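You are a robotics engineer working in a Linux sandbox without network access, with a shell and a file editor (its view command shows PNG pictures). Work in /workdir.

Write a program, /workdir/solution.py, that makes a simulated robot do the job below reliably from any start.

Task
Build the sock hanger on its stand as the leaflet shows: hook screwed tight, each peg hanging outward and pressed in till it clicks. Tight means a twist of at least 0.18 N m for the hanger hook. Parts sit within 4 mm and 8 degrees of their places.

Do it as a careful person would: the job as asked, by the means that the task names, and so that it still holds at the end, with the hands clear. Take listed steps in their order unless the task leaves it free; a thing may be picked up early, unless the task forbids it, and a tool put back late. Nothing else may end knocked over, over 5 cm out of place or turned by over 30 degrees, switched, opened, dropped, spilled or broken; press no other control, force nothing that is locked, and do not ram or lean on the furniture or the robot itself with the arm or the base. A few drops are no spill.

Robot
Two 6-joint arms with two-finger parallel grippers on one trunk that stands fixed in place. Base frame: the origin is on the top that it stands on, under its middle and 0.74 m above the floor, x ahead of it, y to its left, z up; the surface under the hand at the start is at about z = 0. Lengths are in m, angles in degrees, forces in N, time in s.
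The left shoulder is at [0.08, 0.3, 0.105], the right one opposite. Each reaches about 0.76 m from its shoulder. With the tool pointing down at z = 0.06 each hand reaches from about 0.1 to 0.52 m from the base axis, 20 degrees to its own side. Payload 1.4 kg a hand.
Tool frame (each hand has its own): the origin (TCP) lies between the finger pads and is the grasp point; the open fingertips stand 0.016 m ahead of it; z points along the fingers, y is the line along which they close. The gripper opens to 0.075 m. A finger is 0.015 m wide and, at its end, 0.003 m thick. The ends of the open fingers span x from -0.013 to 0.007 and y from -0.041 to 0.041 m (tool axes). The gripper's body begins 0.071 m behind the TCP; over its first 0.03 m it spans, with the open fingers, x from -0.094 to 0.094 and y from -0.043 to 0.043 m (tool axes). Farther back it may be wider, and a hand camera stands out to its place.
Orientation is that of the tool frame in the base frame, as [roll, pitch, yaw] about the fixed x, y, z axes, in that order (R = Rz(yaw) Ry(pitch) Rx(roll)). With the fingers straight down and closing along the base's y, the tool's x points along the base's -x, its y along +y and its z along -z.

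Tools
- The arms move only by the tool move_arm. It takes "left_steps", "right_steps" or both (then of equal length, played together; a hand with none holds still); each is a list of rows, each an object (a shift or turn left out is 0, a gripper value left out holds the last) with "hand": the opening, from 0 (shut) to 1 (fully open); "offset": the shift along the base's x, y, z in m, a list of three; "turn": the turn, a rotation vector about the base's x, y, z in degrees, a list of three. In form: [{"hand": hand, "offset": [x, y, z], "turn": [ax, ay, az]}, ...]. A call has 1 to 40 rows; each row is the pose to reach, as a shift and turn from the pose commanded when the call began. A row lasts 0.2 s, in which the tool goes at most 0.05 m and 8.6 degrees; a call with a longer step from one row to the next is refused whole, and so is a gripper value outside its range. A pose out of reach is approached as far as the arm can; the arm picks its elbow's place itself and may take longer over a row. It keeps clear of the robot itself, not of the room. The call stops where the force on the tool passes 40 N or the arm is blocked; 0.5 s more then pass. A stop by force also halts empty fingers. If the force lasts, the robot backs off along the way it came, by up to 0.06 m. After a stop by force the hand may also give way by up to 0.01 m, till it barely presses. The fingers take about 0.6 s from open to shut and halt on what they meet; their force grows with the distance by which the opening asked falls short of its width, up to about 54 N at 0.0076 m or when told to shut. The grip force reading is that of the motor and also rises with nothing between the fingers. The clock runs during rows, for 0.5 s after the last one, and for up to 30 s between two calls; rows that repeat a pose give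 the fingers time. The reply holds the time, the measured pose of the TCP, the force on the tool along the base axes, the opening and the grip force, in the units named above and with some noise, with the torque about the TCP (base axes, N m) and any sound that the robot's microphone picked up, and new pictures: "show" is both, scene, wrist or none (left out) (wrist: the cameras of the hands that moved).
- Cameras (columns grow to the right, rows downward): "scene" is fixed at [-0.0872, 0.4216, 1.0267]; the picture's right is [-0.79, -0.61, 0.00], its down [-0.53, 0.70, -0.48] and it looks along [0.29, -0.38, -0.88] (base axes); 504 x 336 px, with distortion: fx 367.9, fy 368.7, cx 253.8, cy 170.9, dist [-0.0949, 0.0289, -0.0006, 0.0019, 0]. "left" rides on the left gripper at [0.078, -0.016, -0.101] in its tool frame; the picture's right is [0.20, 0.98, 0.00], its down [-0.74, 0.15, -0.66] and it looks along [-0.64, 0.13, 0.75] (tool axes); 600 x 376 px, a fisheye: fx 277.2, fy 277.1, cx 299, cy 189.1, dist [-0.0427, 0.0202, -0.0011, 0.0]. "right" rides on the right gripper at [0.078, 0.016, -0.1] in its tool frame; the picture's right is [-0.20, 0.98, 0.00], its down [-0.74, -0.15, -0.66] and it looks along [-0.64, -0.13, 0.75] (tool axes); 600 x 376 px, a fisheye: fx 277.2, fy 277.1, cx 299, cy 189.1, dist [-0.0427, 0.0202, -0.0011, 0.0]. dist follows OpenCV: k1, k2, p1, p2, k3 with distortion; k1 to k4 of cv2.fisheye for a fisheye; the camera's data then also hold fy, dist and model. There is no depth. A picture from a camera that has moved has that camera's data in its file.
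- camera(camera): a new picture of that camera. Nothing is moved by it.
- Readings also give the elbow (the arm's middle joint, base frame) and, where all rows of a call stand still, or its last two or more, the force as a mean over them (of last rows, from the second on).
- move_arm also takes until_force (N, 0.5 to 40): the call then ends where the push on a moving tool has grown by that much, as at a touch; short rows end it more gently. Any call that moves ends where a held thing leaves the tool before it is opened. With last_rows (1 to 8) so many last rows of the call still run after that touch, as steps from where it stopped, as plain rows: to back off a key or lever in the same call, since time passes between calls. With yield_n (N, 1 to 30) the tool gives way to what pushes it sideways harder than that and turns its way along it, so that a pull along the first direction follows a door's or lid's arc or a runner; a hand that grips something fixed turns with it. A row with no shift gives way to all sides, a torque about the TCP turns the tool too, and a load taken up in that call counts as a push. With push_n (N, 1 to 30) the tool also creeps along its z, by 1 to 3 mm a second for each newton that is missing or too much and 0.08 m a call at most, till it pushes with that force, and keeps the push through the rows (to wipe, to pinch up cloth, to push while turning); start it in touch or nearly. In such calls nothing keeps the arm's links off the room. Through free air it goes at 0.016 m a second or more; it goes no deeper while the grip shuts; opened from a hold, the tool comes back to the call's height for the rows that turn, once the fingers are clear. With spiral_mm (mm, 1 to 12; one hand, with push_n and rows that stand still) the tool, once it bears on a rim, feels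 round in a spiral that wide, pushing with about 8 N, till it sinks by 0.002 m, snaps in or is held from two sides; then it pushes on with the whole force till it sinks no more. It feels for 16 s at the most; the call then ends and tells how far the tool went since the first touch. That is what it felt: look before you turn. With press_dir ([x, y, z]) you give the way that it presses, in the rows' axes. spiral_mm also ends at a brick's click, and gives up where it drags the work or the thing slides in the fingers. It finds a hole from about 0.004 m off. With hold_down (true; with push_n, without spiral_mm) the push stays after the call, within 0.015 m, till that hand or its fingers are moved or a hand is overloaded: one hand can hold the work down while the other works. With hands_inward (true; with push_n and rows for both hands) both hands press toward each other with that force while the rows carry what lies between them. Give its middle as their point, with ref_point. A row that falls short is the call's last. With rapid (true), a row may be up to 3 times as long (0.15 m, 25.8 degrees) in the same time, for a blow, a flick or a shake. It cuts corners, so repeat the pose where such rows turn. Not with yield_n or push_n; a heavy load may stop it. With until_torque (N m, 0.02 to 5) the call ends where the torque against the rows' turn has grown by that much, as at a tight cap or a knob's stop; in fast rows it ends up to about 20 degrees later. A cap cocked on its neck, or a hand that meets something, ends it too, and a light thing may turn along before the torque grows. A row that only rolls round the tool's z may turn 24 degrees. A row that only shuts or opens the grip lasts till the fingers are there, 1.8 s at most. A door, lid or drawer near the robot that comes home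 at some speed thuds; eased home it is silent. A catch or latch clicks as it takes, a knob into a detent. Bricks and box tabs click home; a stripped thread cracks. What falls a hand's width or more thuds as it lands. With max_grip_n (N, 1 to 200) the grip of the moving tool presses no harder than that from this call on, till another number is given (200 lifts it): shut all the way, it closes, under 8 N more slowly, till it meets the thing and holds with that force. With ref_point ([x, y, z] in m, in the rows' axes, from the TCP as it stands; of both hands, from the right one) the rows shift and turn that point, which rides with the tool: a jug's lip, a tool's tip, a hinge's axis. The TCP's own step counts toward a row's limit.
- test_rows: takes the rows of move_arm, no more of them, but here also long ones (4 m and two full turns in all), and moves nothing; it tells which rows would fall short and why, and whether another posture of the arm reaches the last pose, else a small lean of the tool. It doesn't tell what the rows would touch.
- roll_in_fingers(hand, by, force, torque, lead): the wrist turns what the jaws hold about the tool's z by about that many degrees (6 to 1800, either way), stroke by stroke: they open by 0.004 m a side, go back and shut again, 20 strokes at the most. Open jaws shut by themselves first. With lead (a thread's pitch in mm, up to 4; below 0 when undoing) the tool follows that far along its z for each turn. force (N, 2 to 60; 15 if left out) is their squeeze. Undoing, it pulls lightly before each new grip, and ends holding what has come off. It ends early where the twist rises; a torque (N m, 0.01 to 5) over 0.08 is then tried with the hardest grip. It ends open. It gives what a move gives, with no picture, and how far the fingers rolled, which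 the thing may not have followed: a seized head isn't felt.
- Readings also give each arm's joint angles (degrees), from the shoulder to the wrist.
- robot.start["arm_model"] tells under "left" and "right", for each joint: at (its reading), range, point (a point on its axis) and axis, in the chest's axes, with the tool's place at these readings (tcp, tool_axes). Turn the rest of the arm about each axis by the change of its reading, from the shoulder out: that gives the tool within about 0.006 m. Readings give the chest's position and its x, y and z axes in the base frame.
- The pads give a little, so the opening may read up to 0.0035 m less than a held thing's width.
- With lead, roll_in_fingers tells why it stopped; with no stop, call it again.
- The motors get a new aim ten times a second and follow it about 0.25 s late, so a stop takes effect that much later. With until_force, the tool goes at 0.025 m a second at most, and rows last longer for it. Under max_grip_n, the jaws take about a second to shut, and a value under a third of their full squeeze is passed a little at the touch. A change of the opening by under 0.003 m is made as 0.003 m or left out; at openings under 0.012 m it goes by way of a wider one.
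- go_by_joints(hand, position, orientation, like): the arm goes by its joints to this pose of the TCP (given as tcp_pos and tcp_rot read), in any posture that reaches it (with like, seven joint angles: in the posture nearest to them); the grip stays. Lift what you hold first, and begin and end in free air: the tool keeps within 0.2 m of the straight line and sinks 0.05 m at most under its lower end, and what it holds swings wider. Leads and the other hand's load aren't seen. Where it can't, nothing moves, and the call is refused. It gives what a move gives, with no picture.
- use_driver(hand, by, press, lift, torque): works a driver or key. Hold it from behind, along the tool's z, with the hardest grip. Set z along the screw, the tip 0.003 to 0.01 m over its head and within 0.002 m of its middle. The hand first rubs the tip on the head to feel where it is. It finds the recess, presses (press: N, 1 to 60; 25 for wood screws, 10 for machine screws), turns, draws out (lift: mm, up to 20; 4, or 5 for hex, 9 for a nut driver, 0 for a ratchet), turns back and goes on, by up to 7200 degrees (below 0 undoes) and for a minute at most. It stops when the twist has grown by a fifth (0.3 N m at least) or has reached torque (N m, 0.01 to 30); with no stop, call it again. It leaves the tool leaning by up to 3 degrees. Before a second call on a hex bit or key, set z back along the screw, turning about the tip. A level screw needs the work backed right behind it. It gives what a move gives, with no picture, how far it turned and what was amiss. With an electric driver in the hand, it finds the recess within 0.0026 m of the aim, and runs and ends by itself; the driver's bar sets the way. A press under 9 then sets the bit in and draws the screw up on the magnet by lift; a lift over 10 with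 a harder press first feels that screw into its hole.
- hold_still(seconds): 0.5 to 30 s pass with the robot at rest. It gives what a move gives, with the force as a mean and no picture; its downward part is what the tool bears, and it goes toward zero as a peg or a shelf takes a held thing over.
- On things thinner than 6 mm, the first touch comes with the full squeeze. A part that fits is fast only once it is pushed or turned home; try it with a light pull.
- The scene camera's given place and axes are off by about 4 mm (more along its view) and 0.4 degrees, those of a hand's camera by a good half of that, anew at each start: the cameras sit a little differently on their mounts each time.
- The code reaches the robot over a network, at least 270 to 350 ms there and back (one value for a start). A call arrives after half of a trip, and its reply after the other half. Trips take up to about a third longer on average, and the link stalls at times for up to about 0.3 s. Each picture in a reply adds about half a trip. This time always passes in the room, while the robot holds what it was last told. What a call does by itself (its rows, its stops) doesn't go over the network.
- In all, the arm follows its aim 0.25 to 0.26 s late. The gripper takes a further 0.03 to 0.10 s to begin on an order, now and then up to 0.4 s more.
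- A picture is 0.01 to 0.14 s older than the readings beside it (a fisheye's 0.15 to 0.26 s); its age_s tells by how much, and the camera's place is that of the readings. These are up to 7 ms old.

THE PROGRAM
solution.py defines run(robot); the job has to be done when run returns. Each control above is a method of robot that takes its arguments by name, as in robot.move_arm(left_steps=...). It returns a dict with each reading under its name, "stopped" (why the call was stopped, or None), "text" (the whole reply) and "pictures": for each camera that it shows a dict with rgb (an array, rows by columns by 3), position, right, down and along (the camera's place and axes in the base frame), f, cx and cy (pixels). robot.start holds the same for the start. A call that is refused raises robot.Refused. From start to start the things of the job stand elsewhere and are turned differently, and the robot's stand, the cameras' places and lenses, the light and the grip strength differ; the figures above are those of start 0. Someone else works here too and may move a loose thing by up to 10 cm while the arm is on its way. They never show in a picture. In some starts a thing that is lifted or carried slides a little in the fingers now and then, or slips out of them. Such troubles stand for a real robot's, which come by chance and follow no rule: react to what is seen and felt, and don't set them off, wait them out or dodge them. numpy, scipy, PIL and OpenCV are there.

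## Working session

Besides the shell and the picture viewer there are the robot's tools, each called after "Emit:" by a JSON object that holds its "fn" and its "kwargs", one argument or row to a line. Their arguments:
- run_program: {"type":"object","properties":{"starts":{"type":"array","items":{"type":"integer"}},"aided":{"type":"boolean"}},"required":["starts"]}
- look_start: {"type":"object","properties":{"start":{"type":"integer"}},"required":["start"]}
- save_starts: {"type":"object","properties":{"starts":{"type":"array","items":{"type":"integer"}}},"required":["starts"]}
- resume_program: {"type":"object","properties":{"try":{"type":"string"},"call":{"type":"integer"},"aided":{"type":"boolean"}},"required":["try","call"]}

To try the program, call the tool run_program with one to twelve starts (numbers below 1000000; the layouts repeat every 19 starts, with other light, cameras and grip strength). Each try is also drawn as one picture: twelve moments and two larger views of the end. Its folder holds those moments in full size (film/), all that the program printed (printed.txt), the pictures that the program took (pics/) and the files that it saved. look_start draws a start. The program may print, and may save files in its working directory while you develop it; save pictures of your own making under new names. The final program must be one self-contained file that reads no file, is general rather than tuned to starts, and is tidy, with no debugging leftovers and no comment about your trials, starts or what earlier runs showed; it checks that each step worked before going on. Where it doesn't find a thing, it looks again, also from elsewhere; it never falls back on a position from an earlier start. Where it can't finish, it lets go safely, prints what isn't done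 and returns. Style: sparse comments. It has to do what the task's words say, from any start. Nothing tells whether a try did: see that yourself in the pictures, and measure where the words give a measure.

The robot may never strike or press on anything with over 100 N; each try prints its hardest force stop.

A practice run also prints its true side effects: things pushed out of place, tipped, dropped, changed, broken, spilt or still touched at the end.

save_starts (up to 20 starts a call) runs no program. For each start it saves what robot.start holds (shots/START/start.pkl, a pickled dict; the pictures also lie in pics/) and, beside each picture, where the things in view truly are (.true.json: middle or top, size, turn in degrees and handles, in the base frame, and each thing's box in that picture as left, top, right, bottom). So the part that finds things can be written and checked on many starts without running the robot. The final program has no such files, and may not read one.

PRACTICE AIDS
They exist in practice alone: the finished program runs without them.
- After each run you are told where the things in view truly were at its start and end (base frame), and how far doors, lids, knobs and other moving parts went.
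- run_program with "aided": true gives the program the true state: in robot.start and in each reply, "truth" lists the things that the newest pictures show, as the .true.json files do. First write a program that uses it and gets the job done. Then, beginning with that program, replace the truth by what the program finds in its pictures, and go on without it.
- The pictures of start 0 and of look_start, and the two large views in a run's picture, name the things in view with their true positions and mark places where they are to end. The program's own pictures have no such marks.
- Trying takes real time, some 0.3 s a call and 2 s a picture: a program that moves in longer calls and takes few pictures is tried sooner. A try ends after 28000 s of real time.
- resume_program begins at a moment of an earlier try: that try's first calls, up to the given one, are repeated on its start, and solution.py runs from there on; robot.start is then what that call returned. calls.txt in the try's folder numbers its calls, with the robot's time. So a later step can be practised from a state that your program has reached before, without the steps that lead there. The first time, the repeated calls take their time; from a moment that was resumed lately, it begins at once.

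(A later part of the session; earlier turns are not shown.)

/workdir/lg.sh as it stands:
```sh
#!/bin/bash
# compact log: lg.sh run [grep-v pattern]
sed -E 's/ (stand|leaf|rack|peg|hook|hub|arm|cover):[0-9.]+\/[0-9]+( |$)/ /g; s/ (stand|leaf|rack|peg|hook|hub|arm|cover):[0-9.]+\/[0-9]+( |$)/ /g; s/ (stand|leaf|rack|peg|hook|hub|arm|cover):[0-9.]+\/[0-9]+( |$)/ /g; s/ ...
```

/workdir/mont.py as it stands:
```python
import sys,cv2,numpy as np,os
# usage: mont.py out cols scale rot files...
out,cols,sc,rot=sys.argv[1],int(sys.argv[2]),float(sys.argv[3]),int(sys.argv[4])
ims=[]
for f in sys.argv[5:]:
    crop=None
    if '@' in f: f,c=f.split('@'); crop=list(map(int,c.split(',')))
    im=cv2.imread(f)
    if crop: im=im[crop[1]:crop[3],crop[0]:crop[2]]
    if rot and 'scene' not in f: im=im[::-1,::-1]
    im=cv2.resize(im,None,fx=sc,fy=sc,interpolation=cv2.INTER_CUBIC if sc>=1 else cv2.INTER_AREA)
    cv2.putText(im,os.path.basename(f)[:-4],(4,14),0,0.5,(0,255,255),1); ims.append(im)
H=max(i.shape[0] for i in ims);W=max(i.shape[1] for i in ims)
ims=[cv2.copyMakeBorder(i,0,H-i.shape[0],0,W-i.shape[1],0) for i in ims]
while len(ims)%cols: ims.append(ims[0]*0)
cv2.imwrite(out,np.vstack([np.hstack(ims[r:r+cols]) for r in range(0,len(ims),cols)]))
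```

```bash
cd /workdir && ./lg.sh 012 | grep -E "\] (turn )?hook|CHECK|tool yaw" | tail -n +38 | grep -v CHECK | cut -c1-150; python3 mont.py v/a.png 2 0.6 0 runs/012_start0/ov/0161_right.jpg runs/012_start0/ov/0174_right.jpg runs/012_start0/ov/0171_right.jpg runs/012_start0/ov/0108_right.jpg
```

```text
[105] tool yaw -128.0 lag [ 0.6 -1.3 1.1 0.4 0.3 0.4] F [4.6 3.2 2.7] M [-0.1 0.05 0.07] 7.6
[106] tool yaw -143.0 lag [0. 0.1 1.1 0.5 0.3 0.1] F [1.6 1.2 2.2] M [-0.08 0.04 0.09] 7.6
[107] tool yaw -157.7 lag [1.2 0.4 1. 0.4 0.1 0.3] F [4.2 5.2 4.3] M [-0.18 0.05 0.09] 7.6
[108] tool yaw -172.8 lag [-0.2 0.3 0.7 0.3 0.1 -0. ] F [-5.4 -5.7 -0.4] M [ 0.06 -0.06 -0.03] 7.6
[108] turn hook [ 0.6 -1.7 7.5] yaw 8.8 tilt 1.5 F [-5.4 -5.7 -0.4] M [ 0.06 -0.06 -0.03] open 7.6 hub [375.7 20.1 70.9] 90.5
[110] look right eye [-0.1 -0.4 0.1 -0. -0. -0. ] hook:0.78/148[-1. -0.3 -1.4 -1.4 0.2 0.3] 1.9s
[110] hook [-0.5 -0.3 6.8] yaw 9.7 tilt 0.1
[111] look right eye [-0.1 -0.3 0.1 0. 0.1 0.1] hook:0.65/186[ 0.3 -0.3 -0.3 0.5 -0.7 2.7] 0.2s
[111] hook [ 0.3 -0.4 6.5] yaw 5.1 tilt 0.8
[116] tool yaw -100.0 lag [-1.7 0.8 -1. 0. -0. -0.2] F [7.4 3.7 4. ] M [-0.05 0.08 0.09] 54.7
[117] tool yaw -114.7 lag [-2.1 1.1 -1.3 0.1 -0.2 -0. ] F [2.5 1.1 1.1] M [-0.02 0.07 0.11] 54.7
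[118] tool yaw -129.4 lag [-1.8 1.1 -1. -0.2 -0.3 -0.1] F [1.3 0.2 0.6] M [0.01 0.07 0.08] 54.7
[119] tool yaw -143.8 lag [-2.1 1.5 -1.2 0.1 -0.1 0.2] F [-0.8 -2.2 0. ] M [ 0.07 -0.03 0.09] 54.7
[120] tool yaw -158.6 lag [-1.1 1.4 -1.4 0. 0.1 -0. ] F [-3.2 -4.8 0.3] M [ 0.07 -0.06 0.07] 54.7
[121] tool yaw -173.3 lag [-1.8 0.5 -0.8 0.1 -0.3 0.1] F [-0.8 -1.9 -1.1] M [ 0.05 -0.02 0.05] 54.4
[121] turn hook [-1.1 0.3 7.1] yaw -83.6 tilt 2.8 F [-0.8 -1.9 -1.1] M [ 0.05 -0.02 0.05] open 54.4 hub [375.7 20.1 70.9] 90.5
[123] look right eye [-0.2 0.1 -0.2 -0. 0. 0. ] hook:0.68/183[-0. 0.2 -2.7 -0.2 0. 0.6] 1.9s
[123] hook [ 0.5 -0.1 6.2] yaw -80.6 tilt 2.8
[124] look right eye [-0.2 -0.1 0.2 0. 0.1 0.1] hook:0.76/155[-0. 0. 0.3 -2.8 0.3 0.1] 0.2s
[124] hook [ 0.1 -0.4 6.4] yaw -79.4 tilt 0.3
[128] tool yaw -94.3 lag [1. 0.1 0.6 0.2 0.2 0.2] F [7.6 3.1 5.1] M [-0.22 0.01 0.06] 7.6
[129] tool yaw -109.1 lag [0.1 0.1 0.7 0.2 0.2 0.3] F [-4.9 -2.4 -1. ] M [ 0.06 -0.07 0. ] 7.6
[130] tool yaw -124.5 lag [ 0.5 0.6 0.9 0.1 0.2 -0. ] F [-3.8 -2.5 -0.2] M [-0.09 -0.1 -0.05] 7.6
[131] tool yaw -139.4 lag [ 1. -1. 1. 0.4 0.1 0.3] F [3.4 2.5 1.2] M [-0.02 -0.07 0.13] 7.6
[132] tool yaw -154.3 lag [ 0.7 -0.3 0.6 0.2 0.2 0.3] F [4.4 4.5 4.5] M [-0.13 0.12 0.15] 7.6
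[133] tool yaw -169.2 lag [0.1 0.2 0.8 0.3 0.1 0.3] F [-0.4 -2.1 -0.5] M [-0.01 0.05 0.07] 7.6
[133] turn hook [-0.2 -1.4 6.8] yaw -167.1 tilt 1.9 F [-0.4 -2.1 -0.5] M [-0.01 0.05 0.07] open 7.6 hub [375.7 20.1 70.9] 90.5
[135] look right eye [ 0.1 -0.2 0.1 -0. -0. 0.1] hook:0.62/149[ 0.2 -0.2 -0.5 1. -0.4 1.1] 2.1s
[135] hook [ 0.1 -0.2 5.9] yaw -168.4 tilt 1.0
[136] look right eye [-0. 0. 0.1 0. 0. 0.1] hook:0.64/188[-0.1 0.4 -0.1 -0.6 -0.2 1.3] 0.2s
[136] hook [0.4 0. 5.8] yaw -170.4 tilt 1.4
[140] tool yaw -96.0 lag [-0.9 -0.7 -2.5 0.5 0.1 -0.3] F [3.8 0.8 1.3] M [0.03 0.03 0.08] 54.7
[141] tool yaw -110.7 lag [-2.2 0.9 -2.1 0.3 -0.1 0. ] F [-2.5 -2.2 0.1] M [ 0.09 -0.07 0. ] 54.7
[142] tool yaw -125.7 lag [-1.3 -1. -2.1 0.6 -0.1 -0.1] F [2.8 2.4 1.4] M [-0.05 0.02 0.07] 54.7
[143] tool yaw -140.5 lag [-2.2 -0.9 -1.8 0.3 -0.3 0.1] F [-2.6 -3.8 0.4] M [ 0.1 -0.08 0.13] 54.7
[144] tool yaw -155.0 lag [-1.9 -0.7 -1.7 0.4 -0.2 0.3] F [-1.9 -3.6 -0.5] M [ 0.16 -0.07 0.12] 54.7
[145] tool yaw -169.6 lag [-2. -0.9 -1.6 0.3 -0.2 0.3] F [-1.2 -1.5 -0.3] M [ 0.12 -0.01 0.08] 54.7
[145] turn hook [-0.3 -0.7 6.3] yaw 100.8 tilt 3.2 F [-1.2 -1.5 -0.3] M [ 0.12 -0.01 0.08] open 54.7 hub [375.7 20.1 70.9] 90.5
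[147] look right eye [ 0. -0.1 -0.1 -0. 0. 0. ] hook:0.63/188[-0.1 -0.7 -1.2 0.9 0.5 0.4] 3.4s
[147] hook [ 0.9 -0.1 5.4] yaw 99.6 tilt 2.5
[148] look right eye [-0.2 -0.2 0.1 -0. 0.1 0.1] hook:0.71/178[-0.7 -0. 0.5 2.4 0.2 0.1] 0.2s
[148] hook [ 0.1 -0.6 5.9] yaw 105.3 tilt 0.5
[153] tool yaw -89.8 lag [ 1.2 -1.2 0.2 0.1 0.4 0.2] F [6.6 2.7 4.3] M [-0.07 0.04 0.07] 7.6
[154] tool yaw -104.3 lag [0.5 0.2 0.6 0.4 0.3 0.3] F [1.3 1.4 2.1] M [-0.09 0.02 0.05] 7.6
[155] tool yaw -118.9 lag [ 0.4 -1. 0.7 0.1 0.4 0.3] F [5.6 2.7 5. ] M [-0.18 0.07 0.08] 7.6
[156] tool yaw -133.3 lag [ 0.2 -0.6 0.4 -0. 0.3 0.3] F [-0.6 -1.7 -0.6] M [ 0.02 -0.04 0.08] 7.6
[157] tool yaw -147.7 lag [ 0.7 -0.5 0.7 0.2 0.3 0.3] F [5.2 3.2 4.4] M [-0.19 0.11 0.11] 7.6
[158] tool yaw -162.2 lag [0.2 0.2 1.2 0.4 0.2 0.1] F [-0.3 -1.5 0.2] M [0. 0.01 0.06] 7.6
[158] turn hook [-0.8 -0.9 6. ] yaw 18.5 tilt 1.0 F [-0.3 -1.5 0.2] M [0. 0.01 0.06] open 7.6 hub [375.7 20.1 70.9] 90.5
[160] look right eye [-0.1 0. -0. -0.1 0. 0.1] hook:0.78/147[-0.6 0.1 0.8 -0.2 -0.8 0.1] 3.5s
[160] hook [-0.6 -0.6 6.1] yaw 18.4 tilt 1.6
[161] look right eye [-0.1 0. 0.1 0.1 0. 0.1] hook:0.63/187[-0.1 -0.4 -0.8 0.9 1. -0.1] 0.2s
[161] hook [ 0.2 -0.1 5.2] yaw 14.2 tilt 0.8
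[166] tool yaw -90.8 lag [-0.5 -0.7 -1.5 0.9 0.4 -0.3] F [2.7 1.4 1.5] M [0.01 0.07 0.07] 54.4
[167] tool yaw -105.4 lag [-0.4 -0.9 -2.3 0.8 -0.1 0.1] F [1.1 0.6 0.7] M [0.01 0.11 0.06] 54.4
[168] tool yaw -120.1 lag [-0.3 -1.1 -2.3 0.5 -0.1 0. ] F [1.8 2.3 2. ] M [0.01 0.09 0.11] 54.4
[169] tool yaw -134.7 lag [-0.7 -2. -1.7 0.5 -0. 0.2] F [2.2 2.2 1.8] M [-0.01 0.06 0.11] 54.4
[170] tool yaw -149.4 lag [-1.9 -1.7 -0.9 0.6 -0.1 0.2] F [-2.1 -3.2 -0.7] M [ 0.16 -0.04 0.09] 54.4
[171] tool yaw -164.2 lag [-1.6 -1.2 -0.9 0.6 0.2 0.2] F [-0.7 -1.1 0.4] M [ 0.07 -0.01 0.05] 54.4
[171] turn hook [-0.2 -0.7 5.7] yaw -73.5 tilt 3.0 F [-0.7 -1.1 0.4] M [ 0.07 -0.01 0.05] open 54.4 hub [375.7 20.1 70.9] 90.5
[173] look right eye [-0.1 0.1 -0.2 -0. -0. 0. ] hook:0.64/186[ 0. 0.4 -1.1 -1.1 -1.1 0.9] 1.9s
[173] hook [ 1.2 -0.2 4.6] yaw -74.2 tilt 1.9
[174] look right eye [-0. -0. 0.1 0. 0.1 0. ] hook:0.70/166[ 0.3 0.3 -0.2 -1.6 1.5 -0.6] 0.2s
[174] hook [0.4 0.6 4.4] yaw -69.9 tilt 0.9
```

View /workdir/v/a.png

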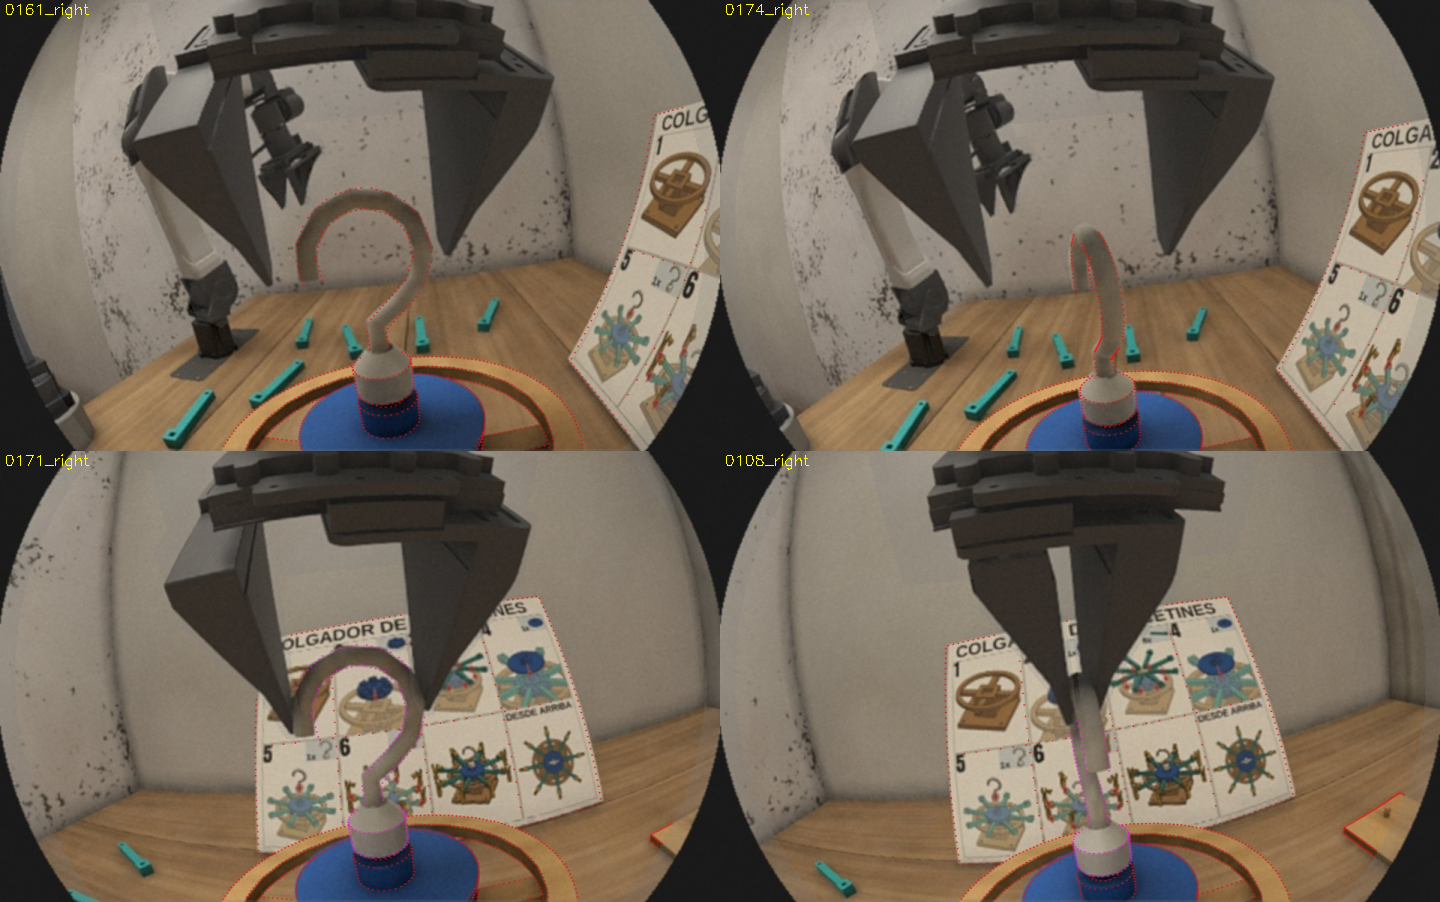

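```bash
cd /workdir && ls && wc -l src/*.py
```

```text
ba.py
ba0.pkl
ba1.pkl
ba2.pkl
ba2.py
build.py
dev.py
err0.pkl
exp
fix.pkl
geo.py
kin.py
lg.sh
lib.py
models.py
mont.py
o1.txt
o2.txt
old
pick.py
pics
runs
shots
solution.py
src
start0
t1.py
t10.py
t11.py
t12.py
t13.py
t14.py
t15.py
t16.py
t17.py
t18.py
t19.py
t2.py
t20.py
t3.py
t4.py
t5.py
t6.py
t7.py
t8.py
t9.py
v
zoom.py
   87 src/a_geom.py
  144 src/b_shape.py
  169 src/c_view.py
  144 src/d_fit.py
  126 src/e_parts.py
   61 src/f_chain.py
  193 src/g_hand.py
   48 src/h_kinds.py
  173 src/i_world.py
   94 src/j_plan.py
  192 src/k_skills.py
  204 src/l_job.py
   67 src/z_dev.py
 1702 total
```

```bash
cd /workdir && cat src/a_geom.py src/b_shape.py src/c_view.py
```

```text
import math

import cv2
import numpy as np
from scipy.linalg import block_diag
from scipy.optimize import linear_sum_assignment
from scipy.sparse.csgraph import dijkstra
from scipy.spatial import ConvexHull
from scipy.spatial.transform import Rotation

MM = 0.001
DEG = math.pi / 180
UP = np.array([0.0, 0.0, 1.0])
HANDS = ("left", "right")
norm = np.linalg.norm
inv = np.linalg.inv


# ---------------------------------------------------------------- poses

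def rot(v):
    return cv2.Rodrigues(np.array(v, float))[0]


def rotvec(R):
    return Rotation.from_matrix(R[:3, :3]).as_rotvec()


def pose(p=(0, 0, 0), R=None):
    T = np.eye(4)
    T[:3, 3] = p
    if R is not None:
        T[:3, :3] = R
    return T


def flat(x, y, z, yaw=0.0):
    return pose((x, y, z), rot((0, 0, yaw)))


def shift(x, y, z):
    return pose((x, y, z))


def raised(T, dz):
    return shift(0, 0, dz) @ T


def apply(T, P):
    return np.asarray(P) @ T[:3, :3].T + T[:3, 3]


def nudge(T, d):
    return T @ pose(d[:3], rot(d[3:]))


def between(A, B):
    D = inv(A) @ B
    return np.r_[D[:3, 3], rotvec(D)]


def blend(A, B, s):
    R = rot(s * rotvec(B[:3, :3] @ A[:3, :3].T)) @ A[:3, :3]
    return pose(A[:3, 3] + s * (B[:3, 3] - A[:3, 3]), R)


def yaw_of(T):
    return math.atan2(T[1, 0], T[0, 0])


def tilt_of(T):
    return math.acos(min(1.0, max(-1.0, T[2, 2])))


def wrap(a, period=2 * math.pi):
    return (a + period / 2) % period - period / 2


def square_up(R):
    u, _, vt = np.linalg.svd(np.array(R, float))
    return u @ vt


def aim(heading, tilt=0.0):
    """Tool axes with the camera behind the fingers along the heading, and the fingers leaning ahead."""
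    return rot((0, 0, heading)) @ rot((0, -tilt, 0)) @ np.diag([-1.0, 1.0, -1.0])


# ---------------------------------------------------------------- shapes

def circle(r, n=24, at=(0, 0), phase=0.0):
    a = phase + np.arange(n) * 2 * math.pi / n
    return np.c_[at[0] + r * np.cos(a), at[1] + r * np.sin(a)]


def rect(x0, x1, y0, y1):
    return np.array([[x0, y0], [x1, y0], [x1, y1], [x0, y1]], float)


def square(half, x=0.0):
    return rect(x - half, x + half, -half, half)


class Shape:
    """Edge samples (for fitting) and convex solids (for hiding) of a part. Built in mm, kept in m."""

    def __init__(self, colour, step=2.0):
        self.colour, self.step = colour, step
        self.rows, self.solids, self.corners = [], [], []

    def edge(self, a, b, n1, n2, smooth=False, T=None, count=None):
        a, b, n1, n2 = (np.array(v, float) for v in (a, b, n1, n2))
        if T is not None:
            a, b, n1, n2 = apply(T, a), apply(T, b), T[:3, :3] @ n1, T[:3, :3] @ n2
        length = norm(b - a)
        count = count or max(1, int(round(length, 1) / self.step + 0.317))
        for s in (np.arange(count) + 0.5) / count:
            self.rows.append(np.r_[(a + s * (b - a)) * MM, (b - a) / length, n1, n2, smooth])

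    def prism(self, poly, z0, z1, smooth=False, T=None, edges="tbs", solid=True, hole=False):
        poly = np.array(poly, float)
        d = np.roll(poly, -1, 0) - poly
        out = np.c_[d[:, 1], -d[:, 0], np.zeros(len(d))] / norm(d, axis=1)[:, None]
        side = -out if hole else out
        for i, (a, b) in enumerate(zip(poly, np.roll(poly, -1, 0))):
            if "t" in edges:
                self.edge((*a, z1), (*b, z1), UP, side[i], T=T)
            if "b" in edges:
                self.edge((*a, z0), (*b, z0), -UP, side[i], T=T)
            if "s" in edges:
                self.edge((*a, z0), (*a, z1), side[i - 1], side[i], smooth, T)
        if solid and not hole:
            A = np.vstack([out, UP, -UP])
            b = np.r_[(out[:, :2] * poly).sum(1), z1, -z0]
            V = np.vstack([np.c_[poly, np.full(len(poly), z)] for z in (z0, z1)])
            if T is not None:
                A = A @ T[:3, :3].T
                b, V = b + A @ T[:3, 3], apply(T, V)
            self.solids.append((A, b * MM))
            self.corners.append(V * MM)

    def loft(self, sections, edges=True):
        """Joins outlines with the same number of corners, each listed round the same way."""
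        sections = np.array(sections, float)
        for k, (lo, hi) in enumerate(zip(sections, sections[1:])):
            V = np.vstack([lo, hi])
            planes = np.unique(ConvexHull(V).equations.round(6), axis=0)
            self.solids.append((planes[:, :3], -planes[:, 3] * MM))
            self.corners.append(V * MM)
            side = np.cross(np.roll(hi, -1, 0) - lo, np.roll(lo, -1, 0) - hi)
            centres = (lo + hi + np.roll(lo + hi, -1, 0)) / 4
            side *= (np.sign(((centres - V.mean(0)) * side).sum(1)) / norm(side, axis=1))[:, None]
            end = (lo.mean(0) - hi.mean(0)) / norm(lo.mean(0) - hi.mean(0))
            for i in range(len(lo) if edges else 0):
                self.edge(lo[i], hi[i], side[i - 1], side[i])
                if k == 0:
                    self.edge(lo[i - 1], lo[i], side[i - 1], end)

    def cylinder(self, r, z0, z1, n=20, at=(0, 0), **kw):
        self.prism(circle(r, n, at), z0, z1, smooth=True, **kw)

    def wire(self, r, points):
        for a, b in zip(np.array(points, float), np.array(points, float)[1:]):
            z = (b - a) / norm(b - a)
            self.cylinder(r, 0, norm(b - a), 12, T=pose(a, np.array([np.cross((0, 1, 0), z), (0, 1, 0), z]).T), edges="s")

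    def done(self):
        M = np.array(self.rows)
        self.P, self.along, self.N1, self.N2 = (M[:, i:i + 3].copy() for i in (0, 3, 6, 9))
        self.smooth = M[:, 12] > 0
        self.A = np.vstack([s[0] for s in self.solids])
        self.b = np.concatenate([s[1] for s in self.solids])
        self.first = np.cumsum([0] + [len(s[1]) for s in self.solids[:-1]])
        V = np.vstack(self.corners)
        self.ribs = [np.vstack([C, (C + np.roll(C, 1, 0)) / 2, (C + np.roll(C, len(C) // 2, 0)) / 2]) for C in self.corners]
        self.middle = (V.min(0) + V.max(0)) / 2
        self.radius = norm(V - self.middle, axis=1).max()
        self.box = V.min(0), V.max(0)
        self.probes = np.vstack([V, self.P])
        self.probes = self.probes[np.unique(np.rint(self.probes / 0.003), axis=0, return_index=True)[1]]
        return self

    def distance(self, P, cap):
        """About how far the nearest of the points is from this shape, up to the cap; below 0 if inside."""
        P = P[((P > self.box[0] - cap) & (P < self.box[1] + cap)).all(1)]
        if len(P) == 0:
            return cap
        return min(cap, float(np.maximum.reduceat(P @ self.A.T - self.b, self.first, axis=1).min()))

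    def hides(self, eye, P, grow=-0.00015):
        """Which of the points lie behind this shape, seen from the eye (all in its own frame)."""
        D = P - eye
        s = np.clip((D @ (self.middle - eye)) / (D * D).sum(1), 0, 1)
        near = norm(eye + s[:, None] * D - self.middle, axis=1) < self.radius + max(grow, 0)
        hidden = np.zeros(len(P), bool)
        if near.any():
            den = (D[near] @ self.A.T).astype(np.float32)
            den[np.abs(den) < 1e-9] = 1e-9
            t = (self.b + grow - self.A @ eye).astype(np.float32) / den
            enter = np.maximum.reduceat(np.where(den < 0, t, 0), self.first, axis=1)
            leave = np.minimum.reduceat(np.where(den > 0, t, 1), self.first, axis=1)
            hidden[near] = (np.maximum(enter, 0) < np.minimum(leave, 1)).any(1)
        return hidden

    def facing(self, eye):
        V = eye - self.P
        f1, f2 = (V * self.N1).sum(1) > 0, (V * self.N2).sum(1) > 0
        return np.where(self.smooth, f1 != f2, f1 | f2)



class Obstacles:
    def __init__(self, placed):
        self.placed = list(placed)
        self.centres = np.array([apply(T, s.middle) for s, T in self.placed]).reshape(-1, 3)
        self.radii = np.array([s.radius for s, _ in self.placed])

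    def gap(self, placed, cap=0.02, enough=0.0):
        """The least distance of some placed shapes from these, up to the cap."""
        for a, A in placed:
            for k in np.flatnonzero(norm(self.centres - apply(A, a.middle), axis=1) < self.radii + a.radius + cap):
                b, B = self.placed[k]
                M = inv(A) @ B
                cap = b.distance(apply(inv(M), a.probes), a.distance(apply(M, b.probes), cap))
                if cap <= enough:
                    return cap
        return cap


def lowest(placed):
    return min((s.probes @ T[2, :3]).min() + T[2, 3] for s, T in placed)

# ---------------------------------------------------------------- pictures

class View:
    """One picture with its lens; T is where its camera is read to be."""

    def __init__(self, pic):
        self.rgb = np.ascontiguousarray(pic["rgb"])
        self.T = pose(pic["position"], square_up(np.array([pic["right"], pic["down"], pic["along"]]).T))
        self.f = np.array([pic["f"], pic.get("fy", pic["f"])], float)
        self.c = np.array([pic["cx"], pic["cy"]], float)
        self.k = np.r_[np.array(pic.get("dist", []), float), np.zeros(5)][:5]
        self.fisheye = pic.get("model") == "fisheye"
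        self.h, self.w = self.rgb.shape[:2]
        self.soft = cv2.GaussianBlur(self.rgb.astype(np.float32), (0, 0), 0.7)
        self.free = np.zeros((self.h, self.w), np.uint8)
        self.free[2:-2, 2:-2] = 1
        if self.fisheye:
            v, u = np.mgrid[:self.h, :self.w]
            self.free[np.hypot(u - self.c[0], v - self.c[1]) > 0.48 * self.w] = 0
        self.cache = {}

    def project(self, X):
        k = self.k
        if self.fisheye:
            r = np.hypot(X[..., 0], X[..., 1]) + 1e-12
            th = np.minimum(np.arctan2(r, X[..., 2]), 1.6)
            t2 = th * th
            g = th * (1 + t2 * (k[0] + t2 * (k[1] + t2 * (k[2] + t2 * k[3])))) / r
            return X[..., :2] * g[..., None] * self.f + self.c
        z = np.maximum(X[..., 2], 1e-3)
        a, b = np.clip(X[..., 0] / z, -1.5, 1.5), np.clip(X[..., 1] / z, -1.5, 1.5)
        r2 = a * a + b * b
        g = 1 + r2 * (k[0] + r2 * (k[1] + r2 * k[4]))
        x = a * g + 2 * k[2] * a * b + k[3] * (r2 + 2 * a * a)
        y = b * g + k[2] * (r2 + 2 * b * b) + 2 * k[3] * a * b
        return np.stack([x, y], -1) * self.f + self.c

    def rays(self, uv):
        m = (np.atleast_2d(np.array(uv, float)) - self.c) / self.f
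        k = self.k
        if self.fisheye:
            rd = norm(m, axis=1) + 1e-12
            th = rd.copy()
            for _ in range(8):
                t2 = th * th
                th = rd / (1 + t2 * (k[0] + t2 * (k[1] + t2 * (k[2] + t2 * k[3]))))
            return np.c_[m * (np.sin(th) / rd)[:, None], np.cos(th)]
        x = m.copy()
        for _ in range(12):
            x += m - (self.project(np.c_[x, np.ones(len(x))]) - self.c) / self.f
        x = np.c_[x, np.ones(len(x))]
        return x / norm(x, axis=1)[:, None]

    def on_level(self, C, uv, z):
        d = self.rays(uv) @ C[:3, :3].T
        return C[:3, 3] + d * ((z - C[2, 3]) / np.minimum(d[:, 2], -0.05))[:, None]

    def sample(self, image, uv):
        m = np.ascontiguousarray(uv, np.float32)
        shape = m.shape[:-1]
        m = m.reshape(-1, 2)
        n = len(m)
        if n == 0:
            return np.zeros(shape + image.shape[2:], np.float32)
        m = np.vstack([m, np.zeros((-n % 512, 2), np.float32)]).reshape(-1, 512, 2)
        out = cv2.remap(image, m, None, cv2.INTER_LINEAR, borderMode=cv2.BORDER_REPLICATE)
        return out.reshape((-1,) + image.shape[2:])[:n].reshape(shape + image.shape[2:])

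    def is_free(self, uv):
        u = np.clip(np.rint(uv[..., 0]), 0, self.w - 1).astype(int)
        v = np.clip(np.rint(uv[..., 1]), 0, self.h - 1).astype(int)
        return self.free[v, u] > 0

    def cover(self, placed, grow=0):
        """The pixels that shapes (placed in the camera's frame) take up."""
        mask = np.zeros((self.h, self.w), np.uint8)
        for shape, T in placed:
            for ribs in shape.ribs:
                X = apply(T, ribs)
                X = X[X[:, 2] > (0.0 if self.fisheye else 0.05)]
                if len(X) > 2:
                    cv2.fillConvexPoly(mask, cv2.convexHull(np.rint(self.project(X) * 8).astype(np.int32)), 1, shift=3)
        return cv2.dilate(mask, np.ones((2 * grow + 1, 2 * grow + 1))) > 0

    def colour(self, name):
        """How much each pixel has the named colour, from 0 to 1."""
        if name not in self.cache:
            r, g, b = np.log(self.soft + 6).transpose(2, 0, 1)
            if name == "teal":
                m = np.minimum((g - r - 0.10) / 0.3, (g - b + 0.24) / 0.1)
            elif name == "blue":
                m = np.minimum((b - r - 0.15) / 0.3, (b - g - 0.14) / 0.1)
            elif name == "yellow":
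                m = np.minimum((g - b - 0.62) / 0.35, (r - g + 0.05) / 0.1)
            else:
                m = np.ones_like(r)
            self.cache[name] = np.clip(m, 0, 1).astype(np.float32)
        return self.cache[name]

    def edge_pixels(self):
        if "edges" not in self.cache:
            I = 20 * np.sqrt(cv2.GaussianBlur(self.soft, (0, 0), 0.6) + 25)
            gx, gy = cv2.Sobel(I, cv2.CV_32F, 1, 0), cv2.Sobel(I, cv2.CV_32F, 0, 1)
            best = np.argmax(gx * gx + gy * gy, axis=2)[..., None]
            gx, gy = (np.take_along_axis(g, best, 2)[..., 0] for g in (gx, gy))
            on = cv2.Canny(gx.astype(np.int16), gy.astype(np.int16), 13, 22, L2gradient=True) > 0
            self.cache["edges"] = on, np.arctan2(gy, gx)
        return self.cache["edges"][0]

    def edge_distance(self, colour):
        """Distance to the nearest edge pixel, for each of eight edge directions, stacked in rows."""
        if ("distance", colour) not in self.cache:
            on, angle = self.edge_pixels() & (self.free > 0), self.cache["edges"][1]
            if colour:
                on = on & (cv2.dilate(self.colour(colour), np.ones((3, 3))) > 0.5)
            maps = []
            for k in range(8):
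                like = on & (np.abs(wrap(angle - k * math.pi / 8, math.pi)) < 20 * DEG)
                maps.append(np.minimum(cv2.distanceTransform((~like).astype(np.uint8), cv2.DIST_L2, 3), 40))
            self.cache["distance", colour] = np.vstack(maps)
        return self.cache["distance", colour]

    def edge_peaks(self, uv, normal, reach, colour):
        """For each point the strongest edges along its normal: offsets (px) and strengths (0 to 1)."""
        s = np.arange(-reach - 1.5, reach + 1.6, 0.5)
        line = uv[:, None] + s[None, :, None] * normal[:, None]
        tangent = np.c_[-normal[:, 1], normal[:, 0]][:, None]
        rows = [self.sample(self.soft, line + t * tangent) for t in (-1.2, 0, 1.2)]
        I = sum(rows) / 3
        level = (I[:, 2:] + I[:, :-2]).mean(2) / 2 + 25
        across = norm(I[:, 2:] - I[:, :-2], axis=2)
        sideways = norm(rows[2] - rows[0], axis=2)[:, 1:-1] / 2.4
        size = across / np.sqrt(level * 100)
        mid, lo, hi = across[:, 1:-1], across[:, :-2], across[:, 2:]
        peak = (mid >= lo) & (mid > hi) & (mid > 1.3 * sideways[:, 1:-1]) & self.is_free(line[:, 2:-2])
        strength = np.clip((size[:, 1:-1] - 0.022) / 0.10, 0, 1) ** 0.7 * peak
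        if colour:
            own = self.sample(self.colour(colour), line)
            own = np.pad(own, ((0, 0), (2, 2)), mode="edge")
            strength = strength * np.maximum(own[:, :-8], own[:, 8:])
        offset = s[2:-2] + 0.25 * (lo - hi) / np.minimum(lo - 2 * mid + hi, -1e-6)
        best = np.argsort(-strength, axis=1)[:, :4]
        return np.take_along_axis(offset, best, 1), np.take_along_axis(strength, best, 1)


def visible(view, shape, T, others=()):
    """Edge samples of a shape at T (camera frame) that show: indices, pixels and image normals."""
    Ti = inv(T)
    i = np.flatnonzero(shape.facing(Ti[:3, 3]))
    X = apply(T, shape.P[i])
    keep = view.is_free(view.project(X)) & (X[:, 2] > 0.005)
    i, X = i[keep], X[keep]
    keep = ~shape.hides(Ti[:3, 3], shape.P[i])
    centre = apply(T, shape.middle)
    for other, To in others:
        there = apply(To, other.middle)
        s = min(1.0, max(0.0, there @ centre / (centre @ centre)))
        if keep.any() and norm(there - s * centre) < other.radius + shape.radius:
            Oi = inv(To)
            keep[keep] = ~other.hides(Oi[:3, 3], apply(Oi, X[keep]))
    i, X = i[keep], X[keep]
    uv = view.project(X)
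    t = view.project(X + 1e-4 * shape.along[i] @ T[:3, :3].T) - uv
    length = norm(t, axis=1) + 1e-12
    keep = length > 0.25e-4 * view.f[0] / norm(X, axis=1)
    normal = np.c_[-t[:, 1], t[:, 0]] / length[:, None]
    return i[keep], uv[keep], normal[keep]
```

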